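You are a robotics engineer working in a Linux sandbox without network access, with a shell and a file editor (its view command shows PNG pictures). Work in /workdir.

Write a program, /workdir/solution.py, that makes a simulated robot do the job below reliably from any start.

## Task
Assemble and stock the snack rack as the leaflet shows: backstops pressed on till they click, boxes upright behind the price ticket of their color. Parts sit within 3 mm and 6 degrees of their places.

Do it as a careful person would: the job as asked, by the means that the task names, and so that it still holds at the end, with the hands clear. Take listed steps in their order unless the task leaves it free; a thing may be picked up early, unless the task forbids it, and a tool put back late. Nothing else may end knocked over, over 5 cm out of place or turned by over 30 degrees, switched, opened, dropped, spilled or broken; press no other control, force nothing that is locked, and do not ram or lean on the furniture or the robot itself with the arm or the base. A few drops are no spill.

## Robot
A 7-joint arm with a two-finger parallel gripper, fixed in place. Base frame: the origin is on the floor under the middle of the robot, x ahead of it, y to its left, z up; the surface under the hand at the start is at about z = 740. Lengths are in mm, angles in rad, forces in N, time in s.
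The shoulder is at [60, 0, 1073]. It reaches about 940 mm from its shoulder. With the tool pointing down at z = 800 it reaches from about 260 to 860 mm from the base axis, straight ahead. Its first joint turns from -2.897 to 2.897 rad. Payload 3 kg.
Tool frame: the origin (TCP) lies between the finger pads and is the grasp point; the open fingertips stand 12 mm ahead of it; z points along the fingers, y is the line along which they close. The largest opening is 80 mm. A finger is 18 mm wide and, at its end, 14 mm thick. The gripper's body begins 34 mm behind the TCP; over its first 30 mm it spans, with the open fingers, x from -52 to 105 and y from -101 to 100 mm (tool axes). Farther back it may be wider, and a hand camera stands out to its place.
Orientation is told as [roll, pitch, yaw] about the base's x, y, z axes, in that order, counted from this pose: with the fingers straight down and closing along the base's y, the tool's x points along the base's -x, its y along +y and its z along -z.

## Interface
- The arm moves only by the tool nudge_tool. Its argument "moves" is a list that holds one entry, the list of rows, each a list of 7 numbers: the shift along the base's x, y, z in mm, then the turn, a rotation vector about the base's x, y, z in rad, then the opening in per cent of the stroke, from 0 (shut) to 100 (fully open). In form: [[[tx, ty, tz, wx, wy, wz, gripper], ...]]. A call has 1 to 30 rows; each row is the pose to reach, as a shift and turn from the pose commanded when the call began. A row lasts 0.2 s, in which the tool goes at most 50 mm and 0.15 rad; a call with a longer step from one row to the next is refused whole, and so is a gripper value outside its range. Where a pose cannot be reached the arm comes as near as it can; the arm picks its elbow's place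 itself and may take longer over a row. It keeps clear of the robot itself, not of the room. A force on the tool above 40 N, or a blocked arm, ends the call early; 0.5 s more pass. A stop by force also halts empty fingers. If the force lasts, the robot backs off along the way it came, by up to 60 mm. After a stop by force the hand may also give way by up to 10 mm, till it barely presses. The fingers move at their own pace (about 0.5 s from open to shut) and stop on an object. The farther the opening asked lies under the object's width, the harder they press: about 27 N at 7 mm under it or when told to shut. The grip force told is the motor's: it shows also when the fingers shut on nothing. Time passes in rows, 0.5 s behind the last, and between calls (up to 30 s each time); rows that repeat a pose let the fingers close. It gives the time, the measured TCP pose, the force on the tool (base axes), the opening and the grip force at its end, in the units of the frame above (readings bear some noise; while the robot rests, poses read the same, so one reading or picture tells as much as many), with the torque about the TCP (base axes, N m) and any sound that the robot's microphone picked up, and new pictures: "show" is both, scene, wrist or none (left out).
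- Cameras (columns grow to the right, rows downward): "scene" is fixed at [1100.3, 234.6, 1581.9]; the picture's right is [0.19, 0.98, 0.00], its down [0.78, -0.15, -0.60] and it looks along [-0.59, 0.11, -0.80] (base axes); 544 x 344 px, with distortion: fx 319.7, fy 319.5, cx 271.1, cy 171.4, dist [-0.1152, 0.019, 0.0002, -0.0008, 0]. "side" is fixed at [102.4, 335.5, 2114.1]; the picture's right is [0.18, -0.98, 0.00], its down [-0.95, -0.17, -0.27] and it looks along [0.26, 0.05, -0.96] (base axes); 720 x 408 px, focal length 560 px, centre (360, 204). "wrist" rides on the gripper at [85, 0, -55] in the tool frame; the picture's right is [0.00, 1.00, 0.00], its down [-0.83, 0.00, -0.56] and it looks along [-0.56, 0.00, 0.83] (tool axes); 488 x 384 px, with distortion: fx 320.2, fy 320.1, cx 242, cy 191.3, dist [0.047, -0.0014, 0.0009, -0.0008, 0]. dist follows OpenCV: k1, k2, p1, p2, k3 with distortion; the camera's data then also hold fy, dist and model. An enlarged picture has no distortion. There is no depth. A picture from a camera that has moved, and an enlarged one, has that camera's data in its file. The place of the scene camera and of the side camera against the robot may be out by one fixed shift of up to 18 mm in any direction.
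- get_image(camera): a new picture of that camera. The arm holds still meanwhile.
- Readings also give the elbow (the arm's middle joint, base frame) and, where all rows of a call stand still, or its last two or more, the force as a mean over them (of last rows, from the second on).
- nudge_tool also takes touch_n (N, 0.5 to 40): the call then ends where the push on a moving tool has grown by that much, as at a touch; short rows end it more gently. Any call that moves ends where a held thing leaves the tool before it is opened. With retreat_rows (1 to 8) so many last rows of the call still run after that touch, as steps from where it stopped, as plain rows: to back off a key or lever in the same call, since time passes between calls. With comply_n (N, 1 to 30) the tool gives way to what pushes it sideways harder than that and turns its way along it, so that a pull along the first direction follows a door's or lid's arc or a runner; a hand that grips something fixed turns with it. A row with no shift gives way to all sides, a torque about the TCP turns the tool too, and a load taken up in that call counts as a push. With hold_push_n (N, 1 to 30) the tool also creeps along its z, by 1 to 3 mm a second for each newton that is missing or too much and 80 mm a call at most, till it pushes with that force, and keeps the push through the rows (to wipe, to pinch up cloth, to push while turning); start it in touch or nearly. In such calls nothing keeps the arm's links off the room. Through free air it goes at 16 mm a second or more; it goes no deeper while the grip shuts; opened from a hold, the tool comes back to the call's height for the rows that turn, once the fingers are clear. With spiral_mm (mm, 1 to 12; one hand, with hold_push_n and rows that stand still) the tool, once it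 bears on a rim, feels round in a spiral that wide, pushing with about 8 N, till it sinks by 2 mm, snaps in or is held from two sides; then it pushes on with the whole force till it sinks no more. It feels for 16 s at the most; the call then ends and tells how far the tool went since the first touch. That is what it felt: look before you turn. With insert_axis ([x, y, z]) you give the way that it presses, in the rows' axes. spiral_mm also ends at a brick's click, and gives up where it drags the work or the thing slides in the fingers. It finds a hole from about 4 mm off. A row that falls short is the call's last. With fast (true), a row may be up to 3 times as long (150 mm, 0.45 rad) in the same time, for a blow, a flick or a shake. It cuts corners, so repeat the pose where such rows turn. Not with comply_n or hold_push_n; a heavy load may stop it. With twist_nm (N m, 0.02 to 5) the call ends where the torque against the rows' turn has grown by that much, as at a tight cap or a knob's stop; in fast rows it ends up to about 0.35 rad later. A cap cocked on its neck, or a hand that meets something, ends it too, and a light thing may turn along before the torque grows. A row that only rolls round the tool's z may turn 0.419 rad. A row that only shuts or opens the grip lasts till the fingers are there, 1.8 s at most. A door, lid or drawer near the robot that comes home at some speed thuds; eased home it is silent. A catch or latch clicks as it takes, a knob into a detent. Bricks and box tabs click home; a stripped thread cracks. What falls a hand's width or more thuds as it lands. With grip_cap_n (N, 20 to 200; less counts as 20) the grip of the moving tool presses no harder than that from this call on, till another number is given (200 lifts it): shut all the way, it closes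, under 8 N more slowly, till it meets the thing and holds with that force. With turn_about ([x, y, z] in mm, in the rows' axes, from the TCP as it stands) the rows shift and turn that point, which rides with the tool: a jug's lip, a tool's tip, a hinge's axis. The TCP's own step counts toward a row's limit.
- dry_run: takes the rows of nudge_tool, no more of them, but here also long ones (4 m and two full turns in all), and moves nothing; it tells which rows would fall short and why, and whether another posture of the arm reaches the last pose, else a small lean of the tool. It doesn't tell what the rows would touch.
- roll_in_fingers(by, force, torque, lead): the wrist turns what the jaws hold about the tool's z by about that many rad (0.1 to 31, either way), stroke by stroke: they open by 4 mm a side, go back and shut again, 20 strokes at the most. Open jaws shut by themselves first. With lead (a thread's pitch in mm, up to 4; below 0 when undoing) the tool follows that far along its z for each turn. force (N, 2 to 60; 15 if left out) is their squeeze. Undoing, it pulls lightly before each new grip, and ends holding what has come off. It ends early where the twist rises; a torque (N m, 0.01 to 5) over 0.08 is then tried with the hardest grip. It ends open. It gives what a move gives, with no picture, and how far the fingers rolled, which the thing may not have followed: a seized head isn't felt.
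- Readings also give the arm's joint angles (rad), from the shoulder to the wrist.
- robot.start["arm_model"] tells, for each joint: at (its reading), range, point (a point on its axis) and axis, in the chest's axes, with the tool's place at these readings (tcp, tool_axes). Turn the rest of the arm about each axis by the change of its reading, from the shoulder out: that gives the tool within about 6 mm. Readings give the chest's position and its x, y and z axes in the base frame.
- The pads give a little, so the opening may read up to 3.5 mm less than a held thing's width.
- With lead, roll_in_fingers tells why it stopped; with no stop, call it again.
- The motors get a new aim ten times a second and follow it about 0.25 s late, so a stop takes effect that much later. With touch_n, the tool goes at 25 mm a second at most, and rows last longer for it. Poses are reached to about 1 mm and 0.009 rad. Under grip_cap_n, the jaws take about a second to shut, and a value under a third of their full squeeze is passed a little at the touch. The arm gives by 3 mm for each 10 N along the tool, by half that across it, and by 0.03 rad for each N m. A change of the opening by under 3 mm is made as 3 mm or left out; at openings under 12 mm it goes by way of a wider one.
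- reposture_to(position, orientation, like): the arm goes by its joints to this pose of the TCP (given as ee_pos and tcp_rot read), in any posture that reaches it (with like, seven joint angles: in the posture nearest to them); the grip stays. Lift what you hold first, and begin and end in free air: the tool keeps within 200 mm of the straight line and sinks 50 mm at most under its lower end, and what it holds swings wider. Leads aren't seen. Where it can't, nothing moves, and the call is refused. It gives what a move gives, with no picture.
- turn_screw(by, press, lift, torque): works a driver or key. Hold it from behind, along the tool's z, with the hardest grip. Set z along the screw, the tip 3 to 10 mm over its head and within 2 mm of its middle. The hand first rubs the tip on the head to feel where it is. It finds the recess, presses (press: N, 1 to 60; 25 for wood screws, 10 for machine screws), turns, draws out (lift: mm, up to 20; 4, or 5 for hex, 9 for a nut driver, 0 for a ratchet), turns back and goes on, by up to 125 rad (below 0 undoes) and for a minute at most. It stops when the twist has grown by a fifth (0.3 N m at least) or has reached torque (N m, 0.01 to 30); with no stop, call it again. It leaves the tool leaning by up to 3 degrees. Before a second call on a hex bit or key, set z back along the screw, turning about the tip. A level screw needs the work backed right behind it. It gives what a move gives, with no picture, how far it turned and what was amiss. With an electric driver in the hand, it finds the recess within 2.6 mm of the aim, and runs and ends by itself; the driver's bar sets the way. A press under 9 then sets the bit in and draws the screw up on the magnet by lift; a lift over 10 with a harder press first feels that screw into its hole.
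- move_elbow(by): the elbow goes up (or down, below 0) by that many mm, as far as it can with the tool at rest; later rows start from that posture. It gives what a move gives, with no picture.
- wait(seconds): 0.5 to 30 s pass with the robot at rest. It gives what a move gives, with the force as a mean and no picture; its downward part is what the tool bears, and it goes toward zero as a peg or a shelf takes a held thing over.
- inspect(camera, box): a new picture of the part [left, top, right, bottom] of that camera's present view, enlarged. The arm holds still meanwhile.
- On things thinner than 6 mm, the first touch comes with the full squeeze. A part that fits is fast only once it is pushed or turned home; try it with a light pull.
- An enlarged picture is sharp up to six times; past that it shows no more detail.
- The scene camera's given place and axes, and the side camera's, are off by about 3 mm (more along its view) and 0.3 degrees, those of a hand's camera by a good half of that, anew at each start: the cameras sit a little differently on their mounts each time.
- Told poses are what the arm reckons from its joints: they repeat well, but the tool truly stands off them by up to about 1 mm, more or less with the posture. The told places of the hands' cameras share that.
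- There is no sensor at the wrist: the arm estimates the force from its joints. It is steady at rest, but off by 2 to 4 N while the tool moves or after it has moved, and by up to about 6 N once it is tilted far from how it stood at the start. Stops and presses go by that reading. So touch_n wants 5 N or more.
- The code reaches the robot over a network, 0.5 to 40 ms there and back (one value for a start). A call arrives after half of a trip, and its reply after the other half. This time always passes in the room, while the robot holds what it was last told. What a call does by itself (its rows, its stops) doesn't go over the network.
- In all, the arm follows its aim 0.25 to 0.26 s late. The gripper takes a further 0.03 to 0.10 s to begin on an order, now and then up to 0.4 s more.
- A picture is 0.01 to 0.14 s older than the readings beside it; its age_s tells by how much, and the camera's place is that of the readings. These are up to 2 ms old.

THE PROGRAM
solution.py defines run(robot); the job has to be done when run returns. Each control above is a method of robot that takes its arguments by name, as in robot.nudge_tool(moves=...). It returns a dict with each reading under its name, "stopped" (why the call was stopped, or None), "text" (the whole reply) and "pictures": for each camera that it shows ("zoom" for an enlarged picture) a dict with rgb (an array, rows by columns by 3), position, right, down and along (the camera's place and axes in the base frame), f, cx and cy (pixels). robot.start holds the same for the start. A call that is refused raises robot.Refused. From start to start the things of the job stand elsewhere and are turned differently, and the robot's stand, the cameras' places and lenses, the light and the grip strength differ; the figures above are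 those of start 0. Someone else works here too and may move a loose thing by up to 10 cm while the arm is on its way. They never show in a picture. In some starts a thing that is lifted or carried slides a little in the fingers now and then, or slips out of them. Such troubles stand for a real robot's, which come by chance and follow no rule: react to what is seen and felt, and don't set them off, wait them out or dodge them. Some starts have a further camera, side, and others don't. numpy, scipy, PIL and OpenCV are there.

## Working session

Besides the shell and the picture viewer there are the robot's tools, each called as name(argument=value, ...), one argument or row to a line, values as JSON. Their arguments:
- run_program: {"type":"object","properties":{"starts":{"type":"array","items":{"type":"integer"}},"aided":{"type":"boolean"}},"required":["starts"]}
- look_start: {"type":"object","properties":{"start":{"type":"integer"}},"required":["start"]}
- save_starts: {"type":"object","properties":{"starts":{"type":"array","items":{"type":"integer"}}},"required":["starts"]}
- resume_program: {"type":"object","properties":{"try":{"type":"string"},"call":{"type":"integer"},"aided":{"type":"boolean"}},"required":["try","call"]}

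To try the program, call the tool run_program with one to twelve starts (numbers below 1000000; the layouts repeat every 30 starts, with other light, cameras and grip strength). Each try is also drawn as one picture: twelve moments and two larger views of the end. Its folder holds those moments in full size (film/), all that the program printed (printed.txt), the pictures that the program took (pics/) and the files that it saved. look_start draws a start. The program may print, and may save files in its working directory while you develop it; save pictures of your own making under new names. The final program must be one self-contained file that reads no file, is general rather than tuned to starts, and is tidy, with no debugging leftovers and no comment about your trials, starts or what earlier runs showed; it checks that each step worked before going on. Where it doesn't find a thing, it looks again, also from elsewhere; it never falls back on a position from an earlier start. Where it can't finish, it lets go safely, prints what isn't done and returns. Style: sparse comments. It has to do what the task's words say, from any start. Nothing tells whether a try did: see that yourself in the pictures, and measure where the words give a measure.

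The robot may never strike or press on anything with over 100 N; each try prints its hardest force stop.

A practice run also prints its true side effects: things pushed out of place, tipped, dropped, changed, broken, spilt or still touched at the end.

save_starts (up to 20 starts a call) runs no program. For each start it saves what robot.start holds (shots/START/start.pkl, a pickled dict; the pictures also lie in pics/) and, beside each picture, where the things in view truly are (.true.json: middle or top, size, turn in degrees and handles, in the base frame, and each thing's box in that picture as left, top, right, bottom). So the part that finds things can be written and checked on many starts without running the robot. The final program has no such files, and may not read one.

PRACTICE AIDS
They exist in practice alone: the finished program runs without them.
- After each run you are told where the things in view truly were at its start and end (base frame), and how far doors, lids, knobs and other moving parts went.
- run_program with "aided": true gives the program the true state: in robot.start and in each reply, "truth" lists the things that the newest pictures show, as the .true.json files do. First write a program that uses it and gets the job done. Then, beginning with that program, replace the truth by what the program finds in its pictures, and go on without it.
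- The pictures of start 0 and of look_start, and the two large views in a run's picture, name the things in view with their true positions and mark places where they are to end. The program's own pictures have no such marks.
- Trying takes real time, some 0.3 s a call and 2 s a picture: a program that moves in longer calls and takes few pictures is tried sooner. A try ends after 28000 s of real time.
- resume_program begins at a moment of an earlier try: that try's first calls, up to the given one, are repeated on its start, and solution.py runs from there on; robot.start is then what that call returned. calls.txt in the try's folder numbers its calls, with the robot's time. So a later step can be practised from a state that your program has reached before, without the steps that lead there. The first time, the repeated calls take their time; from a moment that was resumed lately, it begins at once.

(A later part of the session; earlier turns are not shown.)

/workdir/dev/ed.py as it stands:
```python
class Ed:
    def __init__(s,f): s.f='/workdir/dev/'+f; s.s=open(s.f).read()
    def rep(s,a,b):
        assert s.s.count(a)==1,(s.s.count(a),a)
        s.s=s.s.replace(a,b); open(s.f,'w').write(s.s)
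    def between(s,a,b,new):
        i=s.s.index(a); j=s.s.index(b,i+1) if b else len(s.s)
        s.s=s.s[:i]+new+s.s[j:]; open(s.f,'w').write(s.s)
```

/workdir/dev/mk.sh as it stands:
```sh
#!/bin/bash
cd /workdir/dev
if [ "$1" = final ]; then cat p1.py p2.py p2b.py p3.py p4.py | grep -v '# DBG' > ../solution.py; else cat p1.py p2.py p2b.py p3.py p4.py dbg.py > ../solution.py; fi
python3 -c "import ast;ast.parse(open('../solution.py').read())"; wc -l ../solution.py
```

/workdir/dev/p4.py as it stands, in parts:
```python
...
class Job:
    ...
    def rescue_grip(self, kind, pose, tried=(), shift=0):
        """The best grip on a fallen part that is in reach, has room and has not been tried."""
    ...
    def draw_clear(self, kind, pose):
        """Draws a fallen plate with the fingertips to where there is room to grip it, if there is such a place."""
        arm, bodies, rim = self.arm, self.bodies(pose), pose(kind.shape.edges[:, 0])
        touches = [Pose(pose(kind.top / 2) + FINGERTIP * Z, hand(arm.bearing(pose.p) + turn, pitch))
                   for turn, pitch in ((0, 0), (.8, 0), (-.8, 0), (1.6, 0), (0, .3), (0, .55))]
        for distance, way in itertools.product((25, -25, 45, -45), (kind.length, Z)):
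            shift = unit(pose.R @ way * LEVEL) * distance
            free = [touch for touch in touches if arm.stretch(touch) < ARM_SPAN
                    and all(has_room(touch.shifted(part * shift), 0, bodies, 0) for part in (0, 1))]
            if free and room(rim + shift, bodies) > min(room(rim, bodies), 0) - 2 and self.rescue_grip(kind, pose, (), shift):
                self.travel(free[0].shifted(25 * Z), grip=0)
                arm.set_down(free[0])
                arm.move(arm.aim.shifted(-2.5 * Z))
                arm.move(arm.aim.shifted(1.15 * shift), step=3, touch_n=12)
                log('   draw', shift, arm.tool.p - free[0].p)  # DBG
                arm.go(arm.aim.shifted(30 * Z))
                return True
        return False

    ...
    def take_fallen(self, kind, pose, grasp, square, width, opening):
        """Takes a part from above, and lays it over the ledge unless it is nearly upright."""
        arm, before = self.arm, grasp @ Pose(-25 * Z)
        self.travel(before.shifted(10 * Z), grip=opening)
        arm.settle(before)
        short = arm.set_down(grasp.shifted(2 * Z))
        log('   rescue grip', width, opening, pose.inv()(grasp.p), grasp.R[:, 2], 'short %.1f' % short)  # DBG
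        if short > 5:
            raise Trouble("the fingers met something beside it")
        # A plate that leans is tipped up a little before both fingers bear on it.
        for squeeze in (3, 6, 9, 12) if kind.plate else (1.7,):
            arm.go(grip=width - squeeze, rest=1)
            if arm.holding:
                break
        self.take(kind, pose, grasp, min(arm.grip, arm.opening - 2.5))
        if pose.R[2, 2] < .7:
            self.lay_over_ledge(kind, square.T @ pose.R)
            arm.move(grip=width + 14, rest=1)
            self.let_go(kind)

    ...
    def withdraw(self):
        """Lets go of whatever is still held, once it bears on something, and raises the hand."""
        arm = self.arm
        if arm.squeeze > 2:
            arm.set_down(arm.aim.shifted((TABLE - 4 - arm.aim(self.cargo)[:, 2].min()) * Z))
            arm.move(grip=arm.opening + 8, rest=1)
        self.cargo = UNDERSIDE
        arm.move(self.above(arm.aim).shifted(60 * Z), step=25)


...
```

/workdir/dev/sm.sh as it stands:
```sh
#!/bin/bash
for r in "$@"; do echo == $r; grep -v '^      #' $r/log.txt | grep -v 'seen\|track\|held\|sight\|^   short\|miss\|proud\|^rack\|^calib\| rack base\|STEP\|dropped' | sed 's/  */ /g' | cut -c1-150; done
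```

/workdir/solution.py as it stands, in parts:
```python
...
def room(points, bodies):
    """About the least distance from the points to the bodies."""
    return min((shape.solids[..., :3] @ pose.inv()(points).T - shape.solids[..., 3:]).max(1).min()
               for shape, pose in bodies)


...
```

```bash
cd /workdir; bash dev/sm.sh runs/023_* | grep -v 'at ledge [0-9-]* [0-9]\{2,\}\|fallen? 0.[789]' | sed 's/\([0-9]\.[0-9][0-9]\)[0-9]*/\1/g'
```

```text
== runs/023_start67
RESULT ok white divider
FELL divider [ 231. -114. 16.] 109
 ledge 0.32 200.0 185.96
tray 0.71 [ 0.49 2.53 -0.02] -0.02
 draw [19.26 15.94 0. ] [22.29 18.34 5.84]
tray 0.72 [ 0.09 -0.19 -0.16] -0.00
 rescue grip 55.18 73.18 [-3.43 48.02 29.61] [ 0.2 0.16 -0.97] short -1.5
tray 0.69 [-1.2 1.96 0.32] 0.00
 at ledge 1 -21 0.0
RESULT ok white divider
FELL fence [399. -62. 18.] 76
 fallen? 0.62 fence err [-0.4 3.5 -0.6] yaw -0.1 tilt 76.5/76
 fallen? 0.67 fence err [-1.5 -1.7 -1.3] yaw 0.1 tilt 75.6/76
tray 0.69 [-1.17 1.02 -0.52] -0.00
 rescue grip 50.37 68.37 [72.85 2.28 26.1 ] [ 0.02 -0.03 -1. ] short -4.0
RESCUE it is not in the fingers
tray 0.68 [ 0.13 0.17 -0.03] 0.0
 rescue grip 51.29 69.29 [36.4 4.15 26.37] [-0. 0. -1.] short 2.5
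tray 0.66 [ 0.42 0.09 -0.08] 0.0
 at ledge 0 -18 -0.0
RESULT ok black fence
FELL blue price [ 333. -171. 14.] 89
tray 0.68 [-1.53 -1.52 -0.04] -0.00
 rescue grip 35.40 53.40 [ 2.39 -9.47 18. ] [-0.21 -0.19 -0.96] short -4.1
tray 0.66 [-0.12 0.3 0.36] -0.00
 at ledge 1 -14 0.02
RESULT ok blue ticket
real 713 cpu 98
== runs/023_start70
RESULT ok white divider
FELL divider [284. -43. 19.] 103
 ledge 0.33 200.0 321.48
tray 0.69 [0.56 2.44 0.56] -0.01
 rescue grip 57.66 75.66 [ 5.81 -16.56 29.95] [-0.16 0.06 -0.99] short -4.7
tray 0.71 [-0.22 -0.47 0.15] 0.0
 at ledge -1 -22 -0.0
RESULT ok white divider
tray 0.74 [ 0.17 0.17 -0.28] 0.0
tray 0.73 [-0.14 -0.04 0.06] -0.00
FELL fence [321. 108. 2.] 90
UNTANGLE
AGAIN do out of reach
RESULT FAIL black fence out of reach
FELL blue price [ 398. -168. 9.] 77
tray 0.79 [0.57 0.08 0.39] 0.00
 rescue grip 49.4 67.4 [-0. 9.17 19.28] [-0.14 -0.14 -0.98] short -3.5
tray 0.79 [-0. 0.22 -0.02] -0.00
 at ledge 0 -11 0.0
tray 0.8 [ 0.56 -0.37 -0.29] 0.00
tray 0.78 [0.38 0.03 0. ] -0.00
real 508 cpu 72
== runs/023_start82
RESULT ok white divider
FELL divider [217. -36. 16.] 71
 ledge 0.38 360.0 505.73
tray 0.63 [0.34 2.45 0.53] -0.00
 draw [-34.41 -29. -0. ] [-38.32 -31.74 5.53]
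tray 0.61 [-5.62 -2.44 -0.05] 0.01
 rescue grip 55.13 73.13 [ 2.74 -47.99 29.39] [ 0. 0. -1.] short 5.4
RESCUE the fingers met something beside it
tray 0.63 [ 0.64 -0.02 0.13] -0.0
 draw [-18.84 -16.44 -0. ] [-19.13 -16.65 6.29]
tray 0.58 [-19.64 -10.56 -0.14] 0.06
 rescue grip 55.16 73.16 [ 1.66 -48. 29.04] [ 0.01 0.01 -1. ] short 6.8
RESCUE the fingers met something beside it
tray 0.61 [ 0.56 -0.13 0.2 ] 0.00
 draw [-17.65 -17.71 -0. ] [-17.85 -18.76 6.04]
tray 0.59 [-19.32 -11.93 0.08] 0.06
 rescue grip 55.15 73.15 [ 2.77 -47.99 29.4 ] [ 0. 0.01 -1. ] short 4.8
RESCUE it is not in the fingers
tray 0.63 [ 4.1 -2.27 -0.06] 0.02
 draw [-15.99 -19.21 -0. ] [-16.88 -20.27 5.78]
AGAIN do it lies where it cannot be taken
RESULT FAIL white divider it lies where it cannot be taken
FELL fence [292. -24. 14.] 73
 fallen? 0.00 fence err [ 0.5 0.2 14. ] yaw 179.6 tilt 107.1/73
 fallen? 0.00 fence err [134.9 -27.2 -15.8] yaw -0.7 tilt 171.0/73
 fallen? 0.00 fence err [ 0.2 2.7 12.9] yaw 179.4 tilt 108.8/73
 fallen? 0.00 fence err [83.5 44.7 20. ] yaw -1.0 tilt 34.1/73
tray 0.65 [-18.19 -9.6 0.02] 0.05
 rescue grip 51.92 69.92 [109.05 13.12 27.24] [ 0.15 -0.18 -0.97] short -4.9
RESCUE it is not in the fingers
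tray 0.65 [ 2.21 0.23 -0.18] 0.02
 rescue grip 50.15 68.15 [-72.89 6.67 27.3 ] [-0.4 0.28 -0.87] short 12.5
RESCUE the fingers met something beside it
 fallen? 0.69 fence err [-0.4 -1. -1.6] yaw -0.6 tilt 73.1/73
tray 0.65 [0.54 0.28 0.19] 0.00
 draw [ 20.34 -14.54 -0. ] [ 24.46 -17.63 8.01]
 fallen? 0.63 fence err [2.3 6.6 0.4] yaw -1.2 tilt 79.0/72
tray 0.62 [14.38 -8.15 0.01] -0.04
 rescue grip 51.76 69.76 [109.42 7.77 27.14] [ 0.16 -0.24 -0.96] short -4.3
RESCUE it is not in the fingers
tray 0.58 [ 2.5 1.99 -0.15] 0.01
 draw [ 20.08 -14.89 -0. ] [11.01 -6.81 7.22]
tray 0.61 [10.58 -5.89 0.26] -0.02
 draw [ 19.59 -15.53 0. ] [ 22.89 -16.84 7.11]
 fallen? 0.00 fence err [339.1 27.9 -43.3] yaw 175.5 tilt 54.6/73
 fallen? 0.00 fence err [ -0.8 -0. -13.3] yaw -0.1 tilt 72.2/73
 fallen? 0.00 fence err [-40.9 -2.7 -8.9] yaw -1.1 tilt 148.9/73
AGAIN do it was not found
RESULT FAIL black fence it was not found
FELL blue price [ 312. -139. 6.] 90
tray 0.6 [ 1.61 -0.51 -0.23] -0.00
 rescue grip 49.40 67.4 [ -0.28 -11.01 18.58] [ 0.09 0.01 -1. ] short 1.6
RESCUE it is not in the fingers
tray 0.59 [ 0.17 0.46 -0.13] -0.00
 rescue grip 49.39 67.39 [ -0.3 -10.97 29.22] [ 0.09 0.02 -1. ] short 0.7
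RESCUE it is not in the fingers
tray 0.59 [0.12 0.53 0.02] -0.00
 rescue grip 35.37 48.37 [ 17.35 -11.04 18.5 ] [ 0.04 0.03 -1. ] short 1.3
RESCUE it is not in the fingers
tray 0.59 [1.69 0.05 0.15] 0.00
 rescue grip 49.4 67.4 [ -0.26 -11. 29.26] [ 0.09 0.02 -1. ] short -0.5
tray 0.59 [0.48 1.67 0.02] -0.00
 at ledge 0 -13 0.0
RESCUE it is not in the fingers
tray 0.59 [0.22 0.49 0.02] -0.0
 rescue grip 49.4 67.4 [ 0.1 -10.64 17.33] [ 0.02 0.04 -1. ] short 1.3
tray 0.59 [-0.55 -0.1 -0.16] 0.00
 at ledge -1 -12 0.0
tray 0.55 [10.41 15.72 -0.44] -0.00
 rescue grip 49.40 67.4 [-0.07 10.64 17.33] [ 0.04 0.01 -1. ] short 0.3
tray 0.59 [-0.14 0.35 0.17] -0.00
 at ledge -1 -12 0.0
RESULT ok blue ticket
tray 0.6 [ 0.57 -0.04 0.05] -0.00
real 1228 cpu 262
```

```bash
cd /workdir; python3 - <<'EOF'
import sys;sys.path.insert(0,'dev')
from ed import Ed
e=Ed('p4.py')
e.rep("        if arm.squeeze > 2:\n","        if arm.holding:\n")
e.rep('''            if free and room(rim + shift, bodies) > min(room(rim, bodies), 0) - 2 and self.rescue_grip(kind, pose, (), shift):
''','''            slides = room(rim + shift, bodies) > min(room(rim, bodies), 0) - 2
            if free and slides and self.rescue_grip(kind, pose, shift=shift):
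''')
EOF
bash dev/mk.sh final; awk 'length>120{print FILENAME": "FNR": "length}' solution.py; bash dev/mk.sh
```

```text
1444 ../solution.py
solution.py: 760: 128
1504 ../solution.py
```

run_program(
  starts=[100,101,102,103,104,105,106,107,108,109],
)

```text
start 100: the program ran to its end; ended at 527 s after 368 calls; force stops 0; side effects: none; picture: runs/024_start100/film.png
truly, at the start (base frame, mm): snack rack base middle [565.0, 327.0, 780.0], turned -41.0 degrees; front fence middle [857.0, 175.0, 770.0], turned -42.0 degrees; lane divider middle [696.0, 144.0, 773.0], turned -42.0 degrees; lane divider middle [737.0, 107.0, 773.0], turned -42.0 degrees; red price ticket middle [826.0, 42.0, 762.0], turned -42.0 degrees; green price ticket middle [866.0, 87.0, 762.0], turned -42.0 degrees; blue price ticket middle [786.0, -3.0, 762.0], turned -42.0 degrees; box of raisins middle [435.0, 632.0, 794.0], turned -43.0 degrees; box of raisins middle [447.0, 512.0, 794.0], turned -43.0 degrees; box of mints middle [501.0, 570.0, 794.0], turned -43.0 degrees; box of mints middle [315.0, 635.0, 794.0], turned -43.0 degrees; box of almonds middle [370.0, 693.0, 794.0], turned -43.0 degrees; box of almonds middle [381.0, 573.0, 794.0], turned -43.0 degrees; backstop middle [258.0, 571.0, 776.0], turned -43.0 degrees; backstop middle [323.0, 511.0, 776.0], turned -43.0 degrees; backstop middle [387.0, 451.0, 776.0], turned -43.0 degrees
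truly, at the end (base frame, mm): snack rack base middle [565.0, 327.0, 780.0], turned -41.0 degrees; front fence middle [536.0, 293.0, 778.0], turned -41.0 degrees; lane divider middle [547.0, 367.0, 781.0], turned -41.0 degrees; lane divider middle [607.0, 314.0, 781.0], turned -41.0 degrees; red price ticket middle [457.0, 325.0, 770.0], turned -41.0 degrees; green price ticket middle [517.0, 272.0, 770.0], turned -42.0 degrees; blue price ticket middle [577.0, 219.0, 770.0], turned -41.0 degrees; box of raisins middle [492.0, 365.0, 802.0], turned -42.0 degrees; box of raisins middle [521.0, 397.0, 802.0], turned -41.0 degrees; box of mints middle [553.0, 313.0, 802.0], turned -41.0 degrees; box of mints middle [581.0, 345.0, 802.0], turned -41.0 degrees; box of almonds middle [612.0, 259.0, 802.0], turned -41.0 degrees; box of almonds middle [641.0, 291.0, 802.0], turned -41.0 degrees; backstop middle [543.0, 422.0, 784.0], turned -41.0 degrees; backstop middle [603.0, 370.0, 784.0], turned -41.0 degrees; backstop middle [663.0, 317.0, 784.0], turned -41.0 degrees
The rack is assembled and stocked.

start 101: the program ran to its end; ended at 430 s after 323 calls; force stops 0; side effects: none; picture: runs/024_start101/film.png
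truly, at the start (base frame, mm): snack rack base middle [463.0, 346.0, 780.0], turned -53.0 degrees; front fence middle [751.0, 212.0, 770.0], turned -45.0 degrees; lane divider middle [588.0, 192.0, 773.0], turned -45.0 degrees; lane divider middle [627.0, 153.0, 773.0], turned -45.0 degrees; red price ticket middle [711.0, 82.0, 762.0], turned -45.0 degrees; green price ticket middle [754.0, 124.0, 762.0], turned -45.0 degrees; blue price ticket middle [668.0, 40.0, 762.0], turned -45.0 degrees; box of raisins middle [313.0, 644.0, 794.0], turned -43.0 degrees; box of raisins middle [323.0, 524.0, 794.0], turned -43.0 degrees; box of mints middle [378.0, 582.0, 794.0], turned -43.0 degrees; box of mints middle [192.0, 647.0, 794.0], turned -43.0 degrees; box of almonds middle [247.0, 705.0, 794.0], turned -43.0 degrees; box of almonds middle [258.0, 585.0, 794.0], turned -43.0 degrees; backstop middle [135.0, 584.0, 776.0], turned -43.0 degrees; backstop middle [200.0, 523.0, 776.0], turned -43.0 degrees; backstop middle [264.0, 463.0, 776.0], turned -43.0 degrees
truly, at the end (base frame, mm): snack rack base middle [463.0, 346.0, 780.0], turned -53.0 degrees; front fence middle [427.0, 319.0, 778.0], turned -53.0 degrees; lane divider middle [453.0, 389.0, 781.0], turned -53.0 degrees; lane divider middle [500.0, 326.0, 781.0], turned -53.0 degrees; red price ticket middle [356.0, 366.0, 770.0], turned -53.0 degrees; green price ticket middle [404.0, 302.0, 770.0], turned -53.0 degrees; blue price ticket middle [452.0, 238.0, 770.0], turned -53.0 degrees; box of raisins middle [400.0, 398.0, 802.0], turned -53.0 degrees; box of raisins middle [434.0, 423.0, 802.0], turned -54.0 degrees; box of mints middle [448.0, 334.0, 802.0], turned -53.0 degrees; box of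 mints middle [482.0, 360.0, 802.0], turned -53.0 degrees; box of almonds middle [496.0, 271.0, 802.0], turned -54.0 degrees; box of almonds middle [529.0, 296.0, 802.0], turned -53.0 degrees; backstop middle [460.0, 444.0, 784.0], turned -53.0 degrees; backstop middle [508.0, 380.0, 784.0], turned -53.0 degrees; backstop middle [556.0, 316.0, 784.0], turned -53.0 degrees
The rack is assembled and stocked.

start 102: the program ran to its end; ended at 496 s after 350 calls; force stops 0; side effects: none; picture: runs/024_start102/film.png
truly, at the start (base frame, mm): snack rack base middle [635.0, 387.0, 780.0], turned -50.0 degrees; front fence middle [910.0, 222.0, 770.0], turned -42.0 degrees; lane divider middle [748.0, 192.0, 773.0], turned -42.0 degrees; lane divider middle [789.0, 155.0, 773.0], turned -42.0 degrees; red price ticket middle [878.0, 89.0, 762.0], turned -42.0 degrees; green price ticket middle [918.0, 134.0, 762.0], turned -42.0 degrees; blue price ticket middle [838.0, 44.0, 762.0], turned -42.0 degrees; box of raisins middle [454.0, 638.0, 794.0], turned -41.0 degrees; box of raisins middle [469.0, 518.0, 794.0], turned -41.0 degrees; box of mints middle [522.0, 578.0, 794.0], turned -41.0 degrees; box of mints middle [334.0, 637.0, 794.0], turned -41.0 degrees; box of almonds middle [387.0, 697.0, 794.0], turned -41.0 degrees; box of almonds middle [401.0, 578.0, 794.0], turned -41.0 degrees; backstop middle [279.0, 572.0, 776.0], turned -41.0 degrees; backstop middle [345.0, 514.0, 776.0], turned -41.0 degrees; backstop middle [411.0, 456.0, 776.0], turned -41.0 degrees
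truly, at the end (base frame, mm): snack rack base middle [635.0, 387.0, 780.0], turned -50.0 degrees; front fence middle [601.0, 358.0, 778.0], turned -50.0 degrees; lane divider middle [623.0, 429.0, 781.0], turned -49.0 degrees; lane divider middle [675.0, 369.0, 781.0], turned -50.0 degrees; red price ticket middle [528.0, 401.0, 770.0], turned -50.0 degrees; green price ticket middle [580.0, 340.0, 770.0], turned -49.0 degrees; blue price ticket middle [632.0, 279.0, 770.0], turned -49.0 degrees; box of raisins middle [568.0, 436.0, 802.0], turned -50.0 degrees; box of raisins middle [601.0, 462.0, 802.0], turned -50.0 degrees; box of mints middle [621.0, 375.0, 802.0], turned -49.0 degrees; box of mints middle [653.0, 402.0, 802.0], turned -50.0 degrees; box of almonds middle [673.0, 314.0, 802.0], turned -49.0 degrees; box of almonds middle [704.0, 341.0, 802.0], turned -50.0 degrees; backstop middle [627.0, 485.0, 784.0], turned -49.0 degrees; backstop middle [679.0, 424.0, 784.0], turned -49.0 degrees; backstop middle [731.0, 363.0, 784.0], turned -50.0 degrees
The rack is assembled and stocked.

start 103: the program ran to its end; ended at 434 s after 327 calls; force stops 0; side effects: none; picture: runs/024_start103/film.png
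truly, at the start (base frame, mm): snack rack base middle [510.0, 411.0, 780.0], turned -47.0 degrees; front fence middle [804.0, 216.0, 770.0], turned -61.0 degrees; lane divider middle [642.0, 240.0, 773.0], turned -61.0 degrees; lane divider middle [668.0, 192.0, 773.0], turned -61.0 degrees; red price ticket middle [731.0, 101.0, 762.0], turned -61.0 degrees; green price ticket middle [783.0, 130.0, 762.0], turned -61.0 degrees; blue price ticket middle [679.0, 71.0, 762.0], turned -61.0 degrees; box of raisins middle [358.0, 698.0, 794.0], turned -42.0 degrees; box of raisins middle [371.0, 579.0, 794.0], turned -42.0 degrees; box of mints middle [425.0, 638.0, 794.0], turned -42.0 degrees; box of mints middle [237.0, 699.0, 794.0], turned -42.0 degrees; box of almonds middle [291.0, 759.0, 794.0], turned -42.0 degrees; box of almonds middle [304.0, 639.0, 794.0], turned -42.0 degrees; backstop middle [182.0, 635.0, 776.0], turned -42.0 degrees; backstop middle [247.0, 576.0, 776.0], turned -42.0 degrees; backstop middle [312.0, 517.0, 776.0], turned -42.0 degrees
truly, at the end (base frame, mm): snack rack base middle [510.0, 411.0, 780.0], turned -47.0 degrees; front fence middle [478.0, 380.0, 778.0], turned -47.0 degrees; lane divider middle [497.0, 453.0, 781.0], turned -47.0 degrees; lane divider middle [551.0, 394.0, 781.0], turned -47.0 degrees; red price ticket middle [402.0, 420.0, 770.0], turned -47.0 degrees; green price ticket middle [457.0, 361.0, 770.0], turned -47.0 degrees; blue price ticket middle [511.0, 303.0, 770.0], turned -47.0 degrees; box of raisins middle [442.0, 457.0, 802.0], turned -47.0 degrees; box of raisins middle [473.0, 486.0, 802.0], turned -47.0 degrees; box of mints middle [496.0, 399.0, 802.0], turned -47.0 degrees; box of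 mints middle [527.0, 428.0, 802.0], turned -47.0 degrees; box of almonds middle [551.0, 339.0, 802.0], turned -47.0 degrees; box of almonds middle [582.0, 369.0, 802.0], turned -47.0 degrees; backstop middle [498.0, 509.0, 784.0], turned -47.0 degrees; backstop middle [552.0, 450.0, 784.0], turned -47.0 degrees; backstop middle [607.0, 391.0, 784.0], turned -47.0 degrees
The rack is assembled and stocked.

start 104: the program ran to its end; ended at 494 s after 346 calls; force stops 0; side effects: none; picture: runs/024_start104/film.png
truly, at the start (base frame, mm): snack rack base middle [641.0, 377.0, 780.0], turned -48.0 degrees; front fence middle [897.0, 214.0, 770.0], turned -37.0 degrees; lane divider middle [739.0, 171.0, 773.0], turned -37.0 degrees; lane divider middle [783.0, 138.0, 773.0], turned -37.0 degrees; red price ticket middle [876.0, 79.0, 762.0], turned -37.0 degrees; green price ticket middle [913.0, 127.0, 762.0], turned -37.0 degrees; blue price ticket middle [840.0, 31.0, 762.0], turned -37.0 degrees; box of raisins middle [440.0, 639.0, 794.0], turned -44.0 degrees; box of raisins middle [450.0, 519.0, 794.0], turned -44.0 degrees; box of mints middle [505.0, 577.0, 794.0], turned -44.0 degrees; box of mints middle [320.0, 644.0, 794.0], turned -44.0 degrees; box of almonds middle [376.0, 702.0, 794.0], turned -44.0 degrees; box of almonds middle [385.0, 582.0, 794.0], turned -44.0 degrees; backstop middle [263.0, 582.0, 776.0], turned -44.0 degrees; backstop middle [326.0, 520.0, 776.0], turned -44.0 degrees; backstop middle [389.0, 459.0, 776.0], turned -44.0 degrees
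truly, at the end (base frame, mm): snack rack base middle [641.0, 377.0, 780.0], turned -48.0 degrees; front fence middle [608.0, 347.0, 778.0], turned -48.0 degrees; lane divider middle [628.0, 419.0, 781.0], turned -48.0 degrees; lane divider middle [681.0, 361.0, 781.0], turned -48.0 degrees; red price ticket middle [533.0, 388.0, 770.0], turned -48.0 degrees; green price ticket middle [587.0, 329.0, 770.0], turned -48.0 degrees; blue price ticket middle [641.0, 269.0, 770.0], turned -48.0 degrees; box of raisins middle [574.0, 424.0, 802.0], turned -48.0 degrees; box of raisins middle [605.0, 453.0, 802.0], turned -48.0 degrees; box of mints middle [627.0, 365.0, 802.0], turned -48.0 degrees; box of mints middle [659.0, 393.0, 802.0], turned -48.0 degrees; box of almonds middle [680.0, 305.0, 802.0], turned -47.0 degrees; box of almonds middle [712.0, 334.0, 802.0], turned -48.0 degrees; backstop middle [630.0, 475.0, 784.0], turned -48.0 degrees; backstop middle [684.0, 416.0, 784.0], turned -48.0 degrees; backstop middle [737.0, 356.0, 784.0], turned -48.0 degrees
The rack is assembled and stocked.

start 105: the program ran to its end; ended at 583 s after 427 calls; force stops 0; side effects: none; picture: runs/024_start105/film.png
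truly, at the start (base frame, mm): snack rack base middle [595.0, 404.0, 780.0], turned -42.0 degrees; front fence middle [869.0, 231.0, 770.0], turned -39.0 degrees; lane divider middle [710.0, 193.0, 773.0], turned -39.0 degrees; lane divider middle [752.0, 158.0, 773.0], turned -39.0 degrees; red price ticket middle [844.0, 96.0, 762.0], turned -39.0 degrees; green price ticket middle [882.0, 143.0, 762.0], turned -39.0 degrees; blue price ticket middle [806.0, 50.0, 762.0], turned -39.0 degrees; box of raisins middle [419.0, 646.0, 794.0], turned -60.0 degrees; box of raisins middle [396.0, 528.0, 794.0], turned -60.0 degrees; box of mints middle [465.0, 568.0, 794.0], turned -60.0 degrees; box of mints middle [304.0, 683.0, 794.0], turned -60.0 degrees; box of almonds middle [373.0, 723.0, 794.0], turned -60.0 degrees; box of almonds middle [350.0, 605.0, 794.0], turned -60.0 degrees; backstop middle [232.0, 638.0, 776.0], turned -60.0 degrees; backstop middle [277.0, 562.0, 776.0], turned -60.0 degrees; backstop middle [321.0, 486.0, 776.0], turned -60.0 degrees
truly, at the end (base frame, mm): snack rack base middle [596.0, 404.0, 780.0], turned -42.0 degrees; front fence middle [566.0, 370.0, 778.0], turned -42.0 degrees; lane divider middle [578.0, 444.0, 781.0], turned -42.0 degrees; lane divider middle [638.0, 391.0, 781.0], turned -42.0 degrees; red price ticket middle [487.0, 403.0, 770.0], turned -42.0 degrees; green price ticket middle [547.0, 350.0, 770.0], turned -42.0 degrees; blue price ticket middle [606.0, 296.0, 770.0], turned -42.0 degrees; box of raisins middle [523.0, 443.0, 802.0], turned -42.0 degrees; box of raisins middle [551.0, 474.0, 802.0], turned -42.0 degrees; box of mints middle [583.0, 390.0, 802.0], turned -43.0 degrees; box of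 mints middle [611.0, 421.0, 802.0], turned -42.0 degrees; box of almonds middle [642.0, 336.0, 802.0], turned -42.0 degrees; box of almonds middle [670.0, 368.0, 802.0], turned -41.0 degrees; backstop middle [574.0, 500.0, 784.0], turned -42.0 degrees; backstop middle [634.0, 446.0, 784.0], turned -42.0 degrees; backstop middle [693.0, 393.0, 784.0], turned -43.0 degrees
The rack is assembled and stocked.

start 106: the program ran to its end; ended at 493 s after 343 calls; force stops 0; side effects: none; picture: runs/024_start106/film.png
truly, at the start (base frame, mm): snack rack base middle [601.0, 403.0, 780.0], turned -48.0 degrees; front fence middle [872.0, 263.0, 770.0], turned -36.0 degrees; lane divider middle [715.0, 216.0, 773.0], turned -36.0 degrees; lane divider middle [760.0, 184.0, 773.0], turned -36.0 degrees; red price ticket middle [855.0, 128.0, 762.0], turned -36.0 degrees; green price ticket middle [890.0, 176.0, 762.0], turned -36.0 degrees; blue price ticket middle [819.0, 79.0, 762.0], turned -36.0 degrees; box of raisins middle [443.0, 694.0, 794.0], turned -48.0 degrees; box of raisins middle [445.0, 573.0, 794.0], turned -48.0 degrees; box of mints middle [504.0, 627.0, 794.0], turned -48.0 degrees; box of mints middle [324.0, 706.0, 794.0], turned -48.0 degrees; box of almonds middle [383.0, 760.0, 794.0], turned -48.0 degrees; box of almonds middle [384.0, 640.0, 794.0], turned -48.0 degrees; backstop middle [262.0, 647.0, 776.0], turned -48.0 degrees; backstop middle [322.0, 582.0, 776.0], turned -48.0 degrees; backstop middle [381.0, 517.0, 776.0], turned -48.0 degrees
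truly, at the end (base frame, mm): snack rack base middle [601.0, 403.0, 780.0], turned -48.0 degrees; front fence middle [567.0, 373.0, 778.0], turned -48.0 degrees; lane divider middle [587.0, 445.0, 781.0], turned -48.0 degrees; lane divider middle [641.0, 385.0, 781.0], turned -48.0 degrees; red price ticket middle [493.0, 413.0, 770.0], turned -49.0 degrees; green price ticket middle [546.0, 354.0, 770.0], turned -48.0 degrees; blue price ticket middle [600.0, 295.0, 770.0], turned -48.0 degrees; box of raisins middle [533.0, 449.0, 802.0], turned -48.0 degrees; box of raisins middle [565.0, 478.0, 802.0], turned -49.0 degrees; box of mints middle [586.0, 391.0, 802.0], turned -48.0 degrees; box of mints middle [618.0, 418.0, 802.0], turned -48.0 degrees; box of almonds middle [640.0, 331.0, 802.0], turned -48.0 degrees; box of almonds middle [671.0, 359.0, 802.0], turned -48.0 degrees; backstop middle [590.0, 500.0, 784.0], turned -48.0 degrees; backstop middle [643.0, 441.0, 784.0], turned -48.0 degrees; backstop middle [696.0, 381.0, 784.0], turned -48.0 degrees
The rack is assembled and stocked.

start 107: the program ran to its end; ended at 742 s after 482 calls; force stops 0; side effects: none; picture: runs/024_start107/film.png
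truly, at the start (base frame, mm): snack rack base middle [623.0, 455.0, 780.0], turned -43.0 degrees; front fence middle [866.0, 278.0, 770.0], turned -33.0 degrees; lane divider middle [712.0, 223.0, 773.0], turned -33.0 degrees; lane divider middle [758.0, 193.0, 773.0], turned -33.0 degrees; red price ticket middle [856.0, 142.0, 762.0], turned -33.0 degrees; green price ticket middle [888.0, 193.0, 762.0], turned -33.0 degrees; blue price ticket middle [823.0, 92.0, 762.0], turned -33.0 degrees; box of raisins middle [444.0, 709.0, 794.0], turned -41.0 degrees; box of raisins middle [460.0, 590.0, 794.0], turned -41.0 degrees; box of mints middle [512.0, 650.0, 794.0], turned -41.0 degrees; box of mints middle [324.0, 707.0, 794.0], turned -41.0 degrees; box of almonds middle [376.0, 768.0, 794.0], turned -41.0 degrees; box of almonds middle [392.0, 649.0, 794.0], turned -41.0 degrees; backstop middle [270.0, 642.0, 776.0], turned -41.0 degrees; backstop middle [336.0, 584.0, 776.0], turned -41.0 degrees; backstop middle [403.0, 527.0, 776.0], turned -41.0 degrees
truly, at the end (base frame, mm): snack rack base middle [623.0, 455.0, 780.0], turned -43.0 degrees; front fence middle [592.0, 422.0, 778.0], turned -43.0 degrees; lane divider middle [607.0, 494.0, 781.0], turned -43.0 degrees; lane divider middle [664.0, 441.0, 781.0], turned -43.0 degrees; red price ticket middle [515.0, 456.0, 770.0], turned -43.0 degrees; green price ticket middle [573.0, 401.0, 770.0], turned -43.0 degrees; blue price ticket middle [632.0, 346.0, 770.0], turned -43.0 degrees; box of raisins middle [551.0, 495.0, 802.0], turned -43.0 degrees; box of raisins middle [580.0, 527.0, 802.0], turned -43.0 degrees; box of mints middle [610.0, 441.0, 802.0], turned -43.0 degrees; box of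 mints middle [638.0, 473.0, 802.0], turned -43.0 degrees; box of almonds middle [669.0, 386.0, 802.0], turned -42.0 degrees; box of almonds middle [698.0, 418.0, 802.0], turned -43.0 degrees; backstop middle [603.0, 551.0, 784.0], turned -43.0 degrees; backstop middle [661.0, 496.0, 784.0], turned -43.0 degrees; backstop middle [720.0, 442.0, 784.0], turned -43.0 degrees
The rack is assembled and stocked.

start 108: the program ran to its end; ended at 3862 s after 2226 calls; force stops 2, the hardest at 122 N; side effects: none; picture: runs/024_start108/film.png
truly, at the start (base frame, mm): snack rack base middle [600.0, 427.0, 780.0], turned -47.0 degrees; front fence middle [906.0, 277.0, 770.0], turned -43.0 degrees; lane divider middle [745.0, 249.0, 773.0], turned -43.0 degrees; lane divider middle [785.0, 212.0, 773.0], turned -43.0 degrees; red price ticket middle [873.0, 145.0, 762.0], turned -43.0 degrees; green price ticket middle [913.0, 189.0, 762.0], turned -43.0 degrees; blue price ticket middle [832.0, 100.0, 762.0], turned -43.0 degrees; box of raisins middle [445.0, 700.0, 794.0], turned -52.0 degrees; box of raisins middle [438.0, 580.0, 794.0], turned -52.0 degrees; box of mints middle [500.0, 629.0, 794.0], turned -52.0 degrees; box of mints middle [326.0, 722.0, 794.0], turned -52.0 degrees; box of almonds middle [389.0, 771.0, 794.0], turned -52.0 degrees; box of almonds middle [382.0, 651.0, 794.0], turned -52.0 degrees; backstop middle [261.0, 667.0, 776.0], turned -52.0 degrees; backstop middle [315.0, 598.0, 776.0], turned -52.0 degrees; backstop middle [369.0, 529.0, 776.0], turned -52.0 degrees
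truly, at the end (base frame, mm): snack rack base middle [624.0, 480.0, 780.0], turned -48.0 degrees; front fence middle [906.0, 277.0, 770.0], turned -42.0 degrees; lane divider middle [637.0, 591.0, 757.0], turned 36.0 degrees; lane divider middle [665.0, 461.0, 781.0], turned -48.0 degrees; red price ticket middle [873.0, 145.0, 762.0], turned -42.0 degrees; green price ticket middle [914.0, 189.0, 762.0], turned -42.0 degrees; blue price ticket middle [833.0, 100.0, 762.0], turned -42.0 degrees; box of raisins middle [445.0, 700.0, 794.0], turned -52.0 degrees; box of raisins middle [438.0, 580.0, 794.0], turned -52.0 degrees; box of mints middle [500.0, 629.0, 794.0], turned -52.0 degrees; box of mints middle [326.0, 722.0, 794.0], turned -52.0 degrees; box of almonds middle [389.0, 771.0, 794.0], turned -52.0 degrees; box of almonds middle [382.0, 651.0, 794.0], turned -52.0 degrees; backstop middle [664.0, 617.0, 760.0], turned -55.0 degrees; backstop middle [553.0, 546.0, 769.0], turned -135.0 degrees; backstop middle [667.0, 518.0, 784.0], turned -49.0 degrees
could not fit the yellow backstop at x = -80, y = 57: it was not found
could not fit the yellow backstop at x = 0, y = 57: it was not found
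could not fit the yellow backstop at x = 80, y = 57: it was not found
not done: yellow backstop at x = -80, y = 57; yellow backstop at x = 0, y = 57; yellow backstop at x = 80, y = 57; black fence at x = 0, y = -45.6; green box at x = 0, y = 23; red box at x = -80, y = 23; blue box at x = 80, y = 23; green box at x = 0, y = -19.2; red box at x = -80, y = -19.2; blue box at x = 80, y = -19.2; blue ticket at x = 80, y = -73.6; red ticket at x = -80, y = -73.6; green ticket at x = 0, y = -73.6

start 109: the program ran to its end; ended at 516 s after 362 calls; force stops 0; side effects: none; picture: runs/024_start109/film.png
truly, at the start (base frame, mm): snack rack base middle [592.0, 427.0, 780.0], turned -46.0 degrees; front fence middle [901.0, 259.0, 770.0], turned -44.0 degrees; lane divider middle [739.0, 234.0, 773.0], turned -44.0 degrees; lane divider middle [778.0, 196.0, 773.0], turned -44.0 degrees; red price ticket middle [865.0, 127.0, 762.0], turned -44.0 degrees; green price ticket middle [906.0, 170.0, 762.0], turned -44.0 degrees; blue price ticket middle [823.0, 84.0, 762.0], turned -44.0 degrees; box of raisins middle [435.0, 704.0, 794.0], turned -50.0 degrees; box of raisins middle [432.0, 584.0, 794.0], turned -50.0 degrees; box of mints middle [493.0, 635.0, 794.0], turned -50.0 degrees; box of mints middle [316.0, 721.0, 794.0], turned -50.0 degrees; box of almonds middle [377.0, 773.0, 794.0], turned -50.0 degrees; box of almonds middle [374.0, 652.0, 794.0], turned -50.0 degrees; backstop middle [252.0, 665.0, 776.0], turned -50.0 degrees; backstop middle [309.0, 598.0, 776.0], turned -50.0 degrees; backstop middle [365.0, 530.0, 776.0], turned -50.0 degrees
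truly, at the end (base frame, mm): snack rack base middle [592.0, 427.0, 780.0], turned -46.0 degrees; front fence middle [560.0, 395.0, 778.0], turned -46.0 degrees; lane divider middle [577.0, 468.0, 781.0], turned -46.0 degrees; lane divider middle [633.0, 411.0, 781.0], turned -46.0 degrees; red price ticket middle [484.0, 433.0, 770.0], turned -45.0 degrees; green price ticket middle [540.0, 375.0, 770.0], turned -45.0 degrees; blue price ticket middle [596.0, 319.0, 770.0], turned -46.0 degrees; box of raisins middle [523.0, 471.0, 802.0], turned -46.0 degrees; box of raisins middle [553.0, 499.0, 802.0], turned -46.0 degrees; box of mints middle [578.0, 414.0, 802.0], turned -45.0 degrees; box of mints middle [608.0, 443.0, 802.0], turned -45.0 degrees; box of almonds middle [634.0, 355.0, 802.0], turned -45.0 degrees; box of almonds middle [665.0, 386.0, 802.0], turned -45.0 degrees; backstop middle [577.0, 524.0, 784.0], turned -46.0 degrees; backstop middle [633.0, 466.0, 784.0], turned -46.0 degrees; backstop middle [689.0, 409.0, 784.0], turned -46.0 degrees
The rack is assembled and stocked.
```

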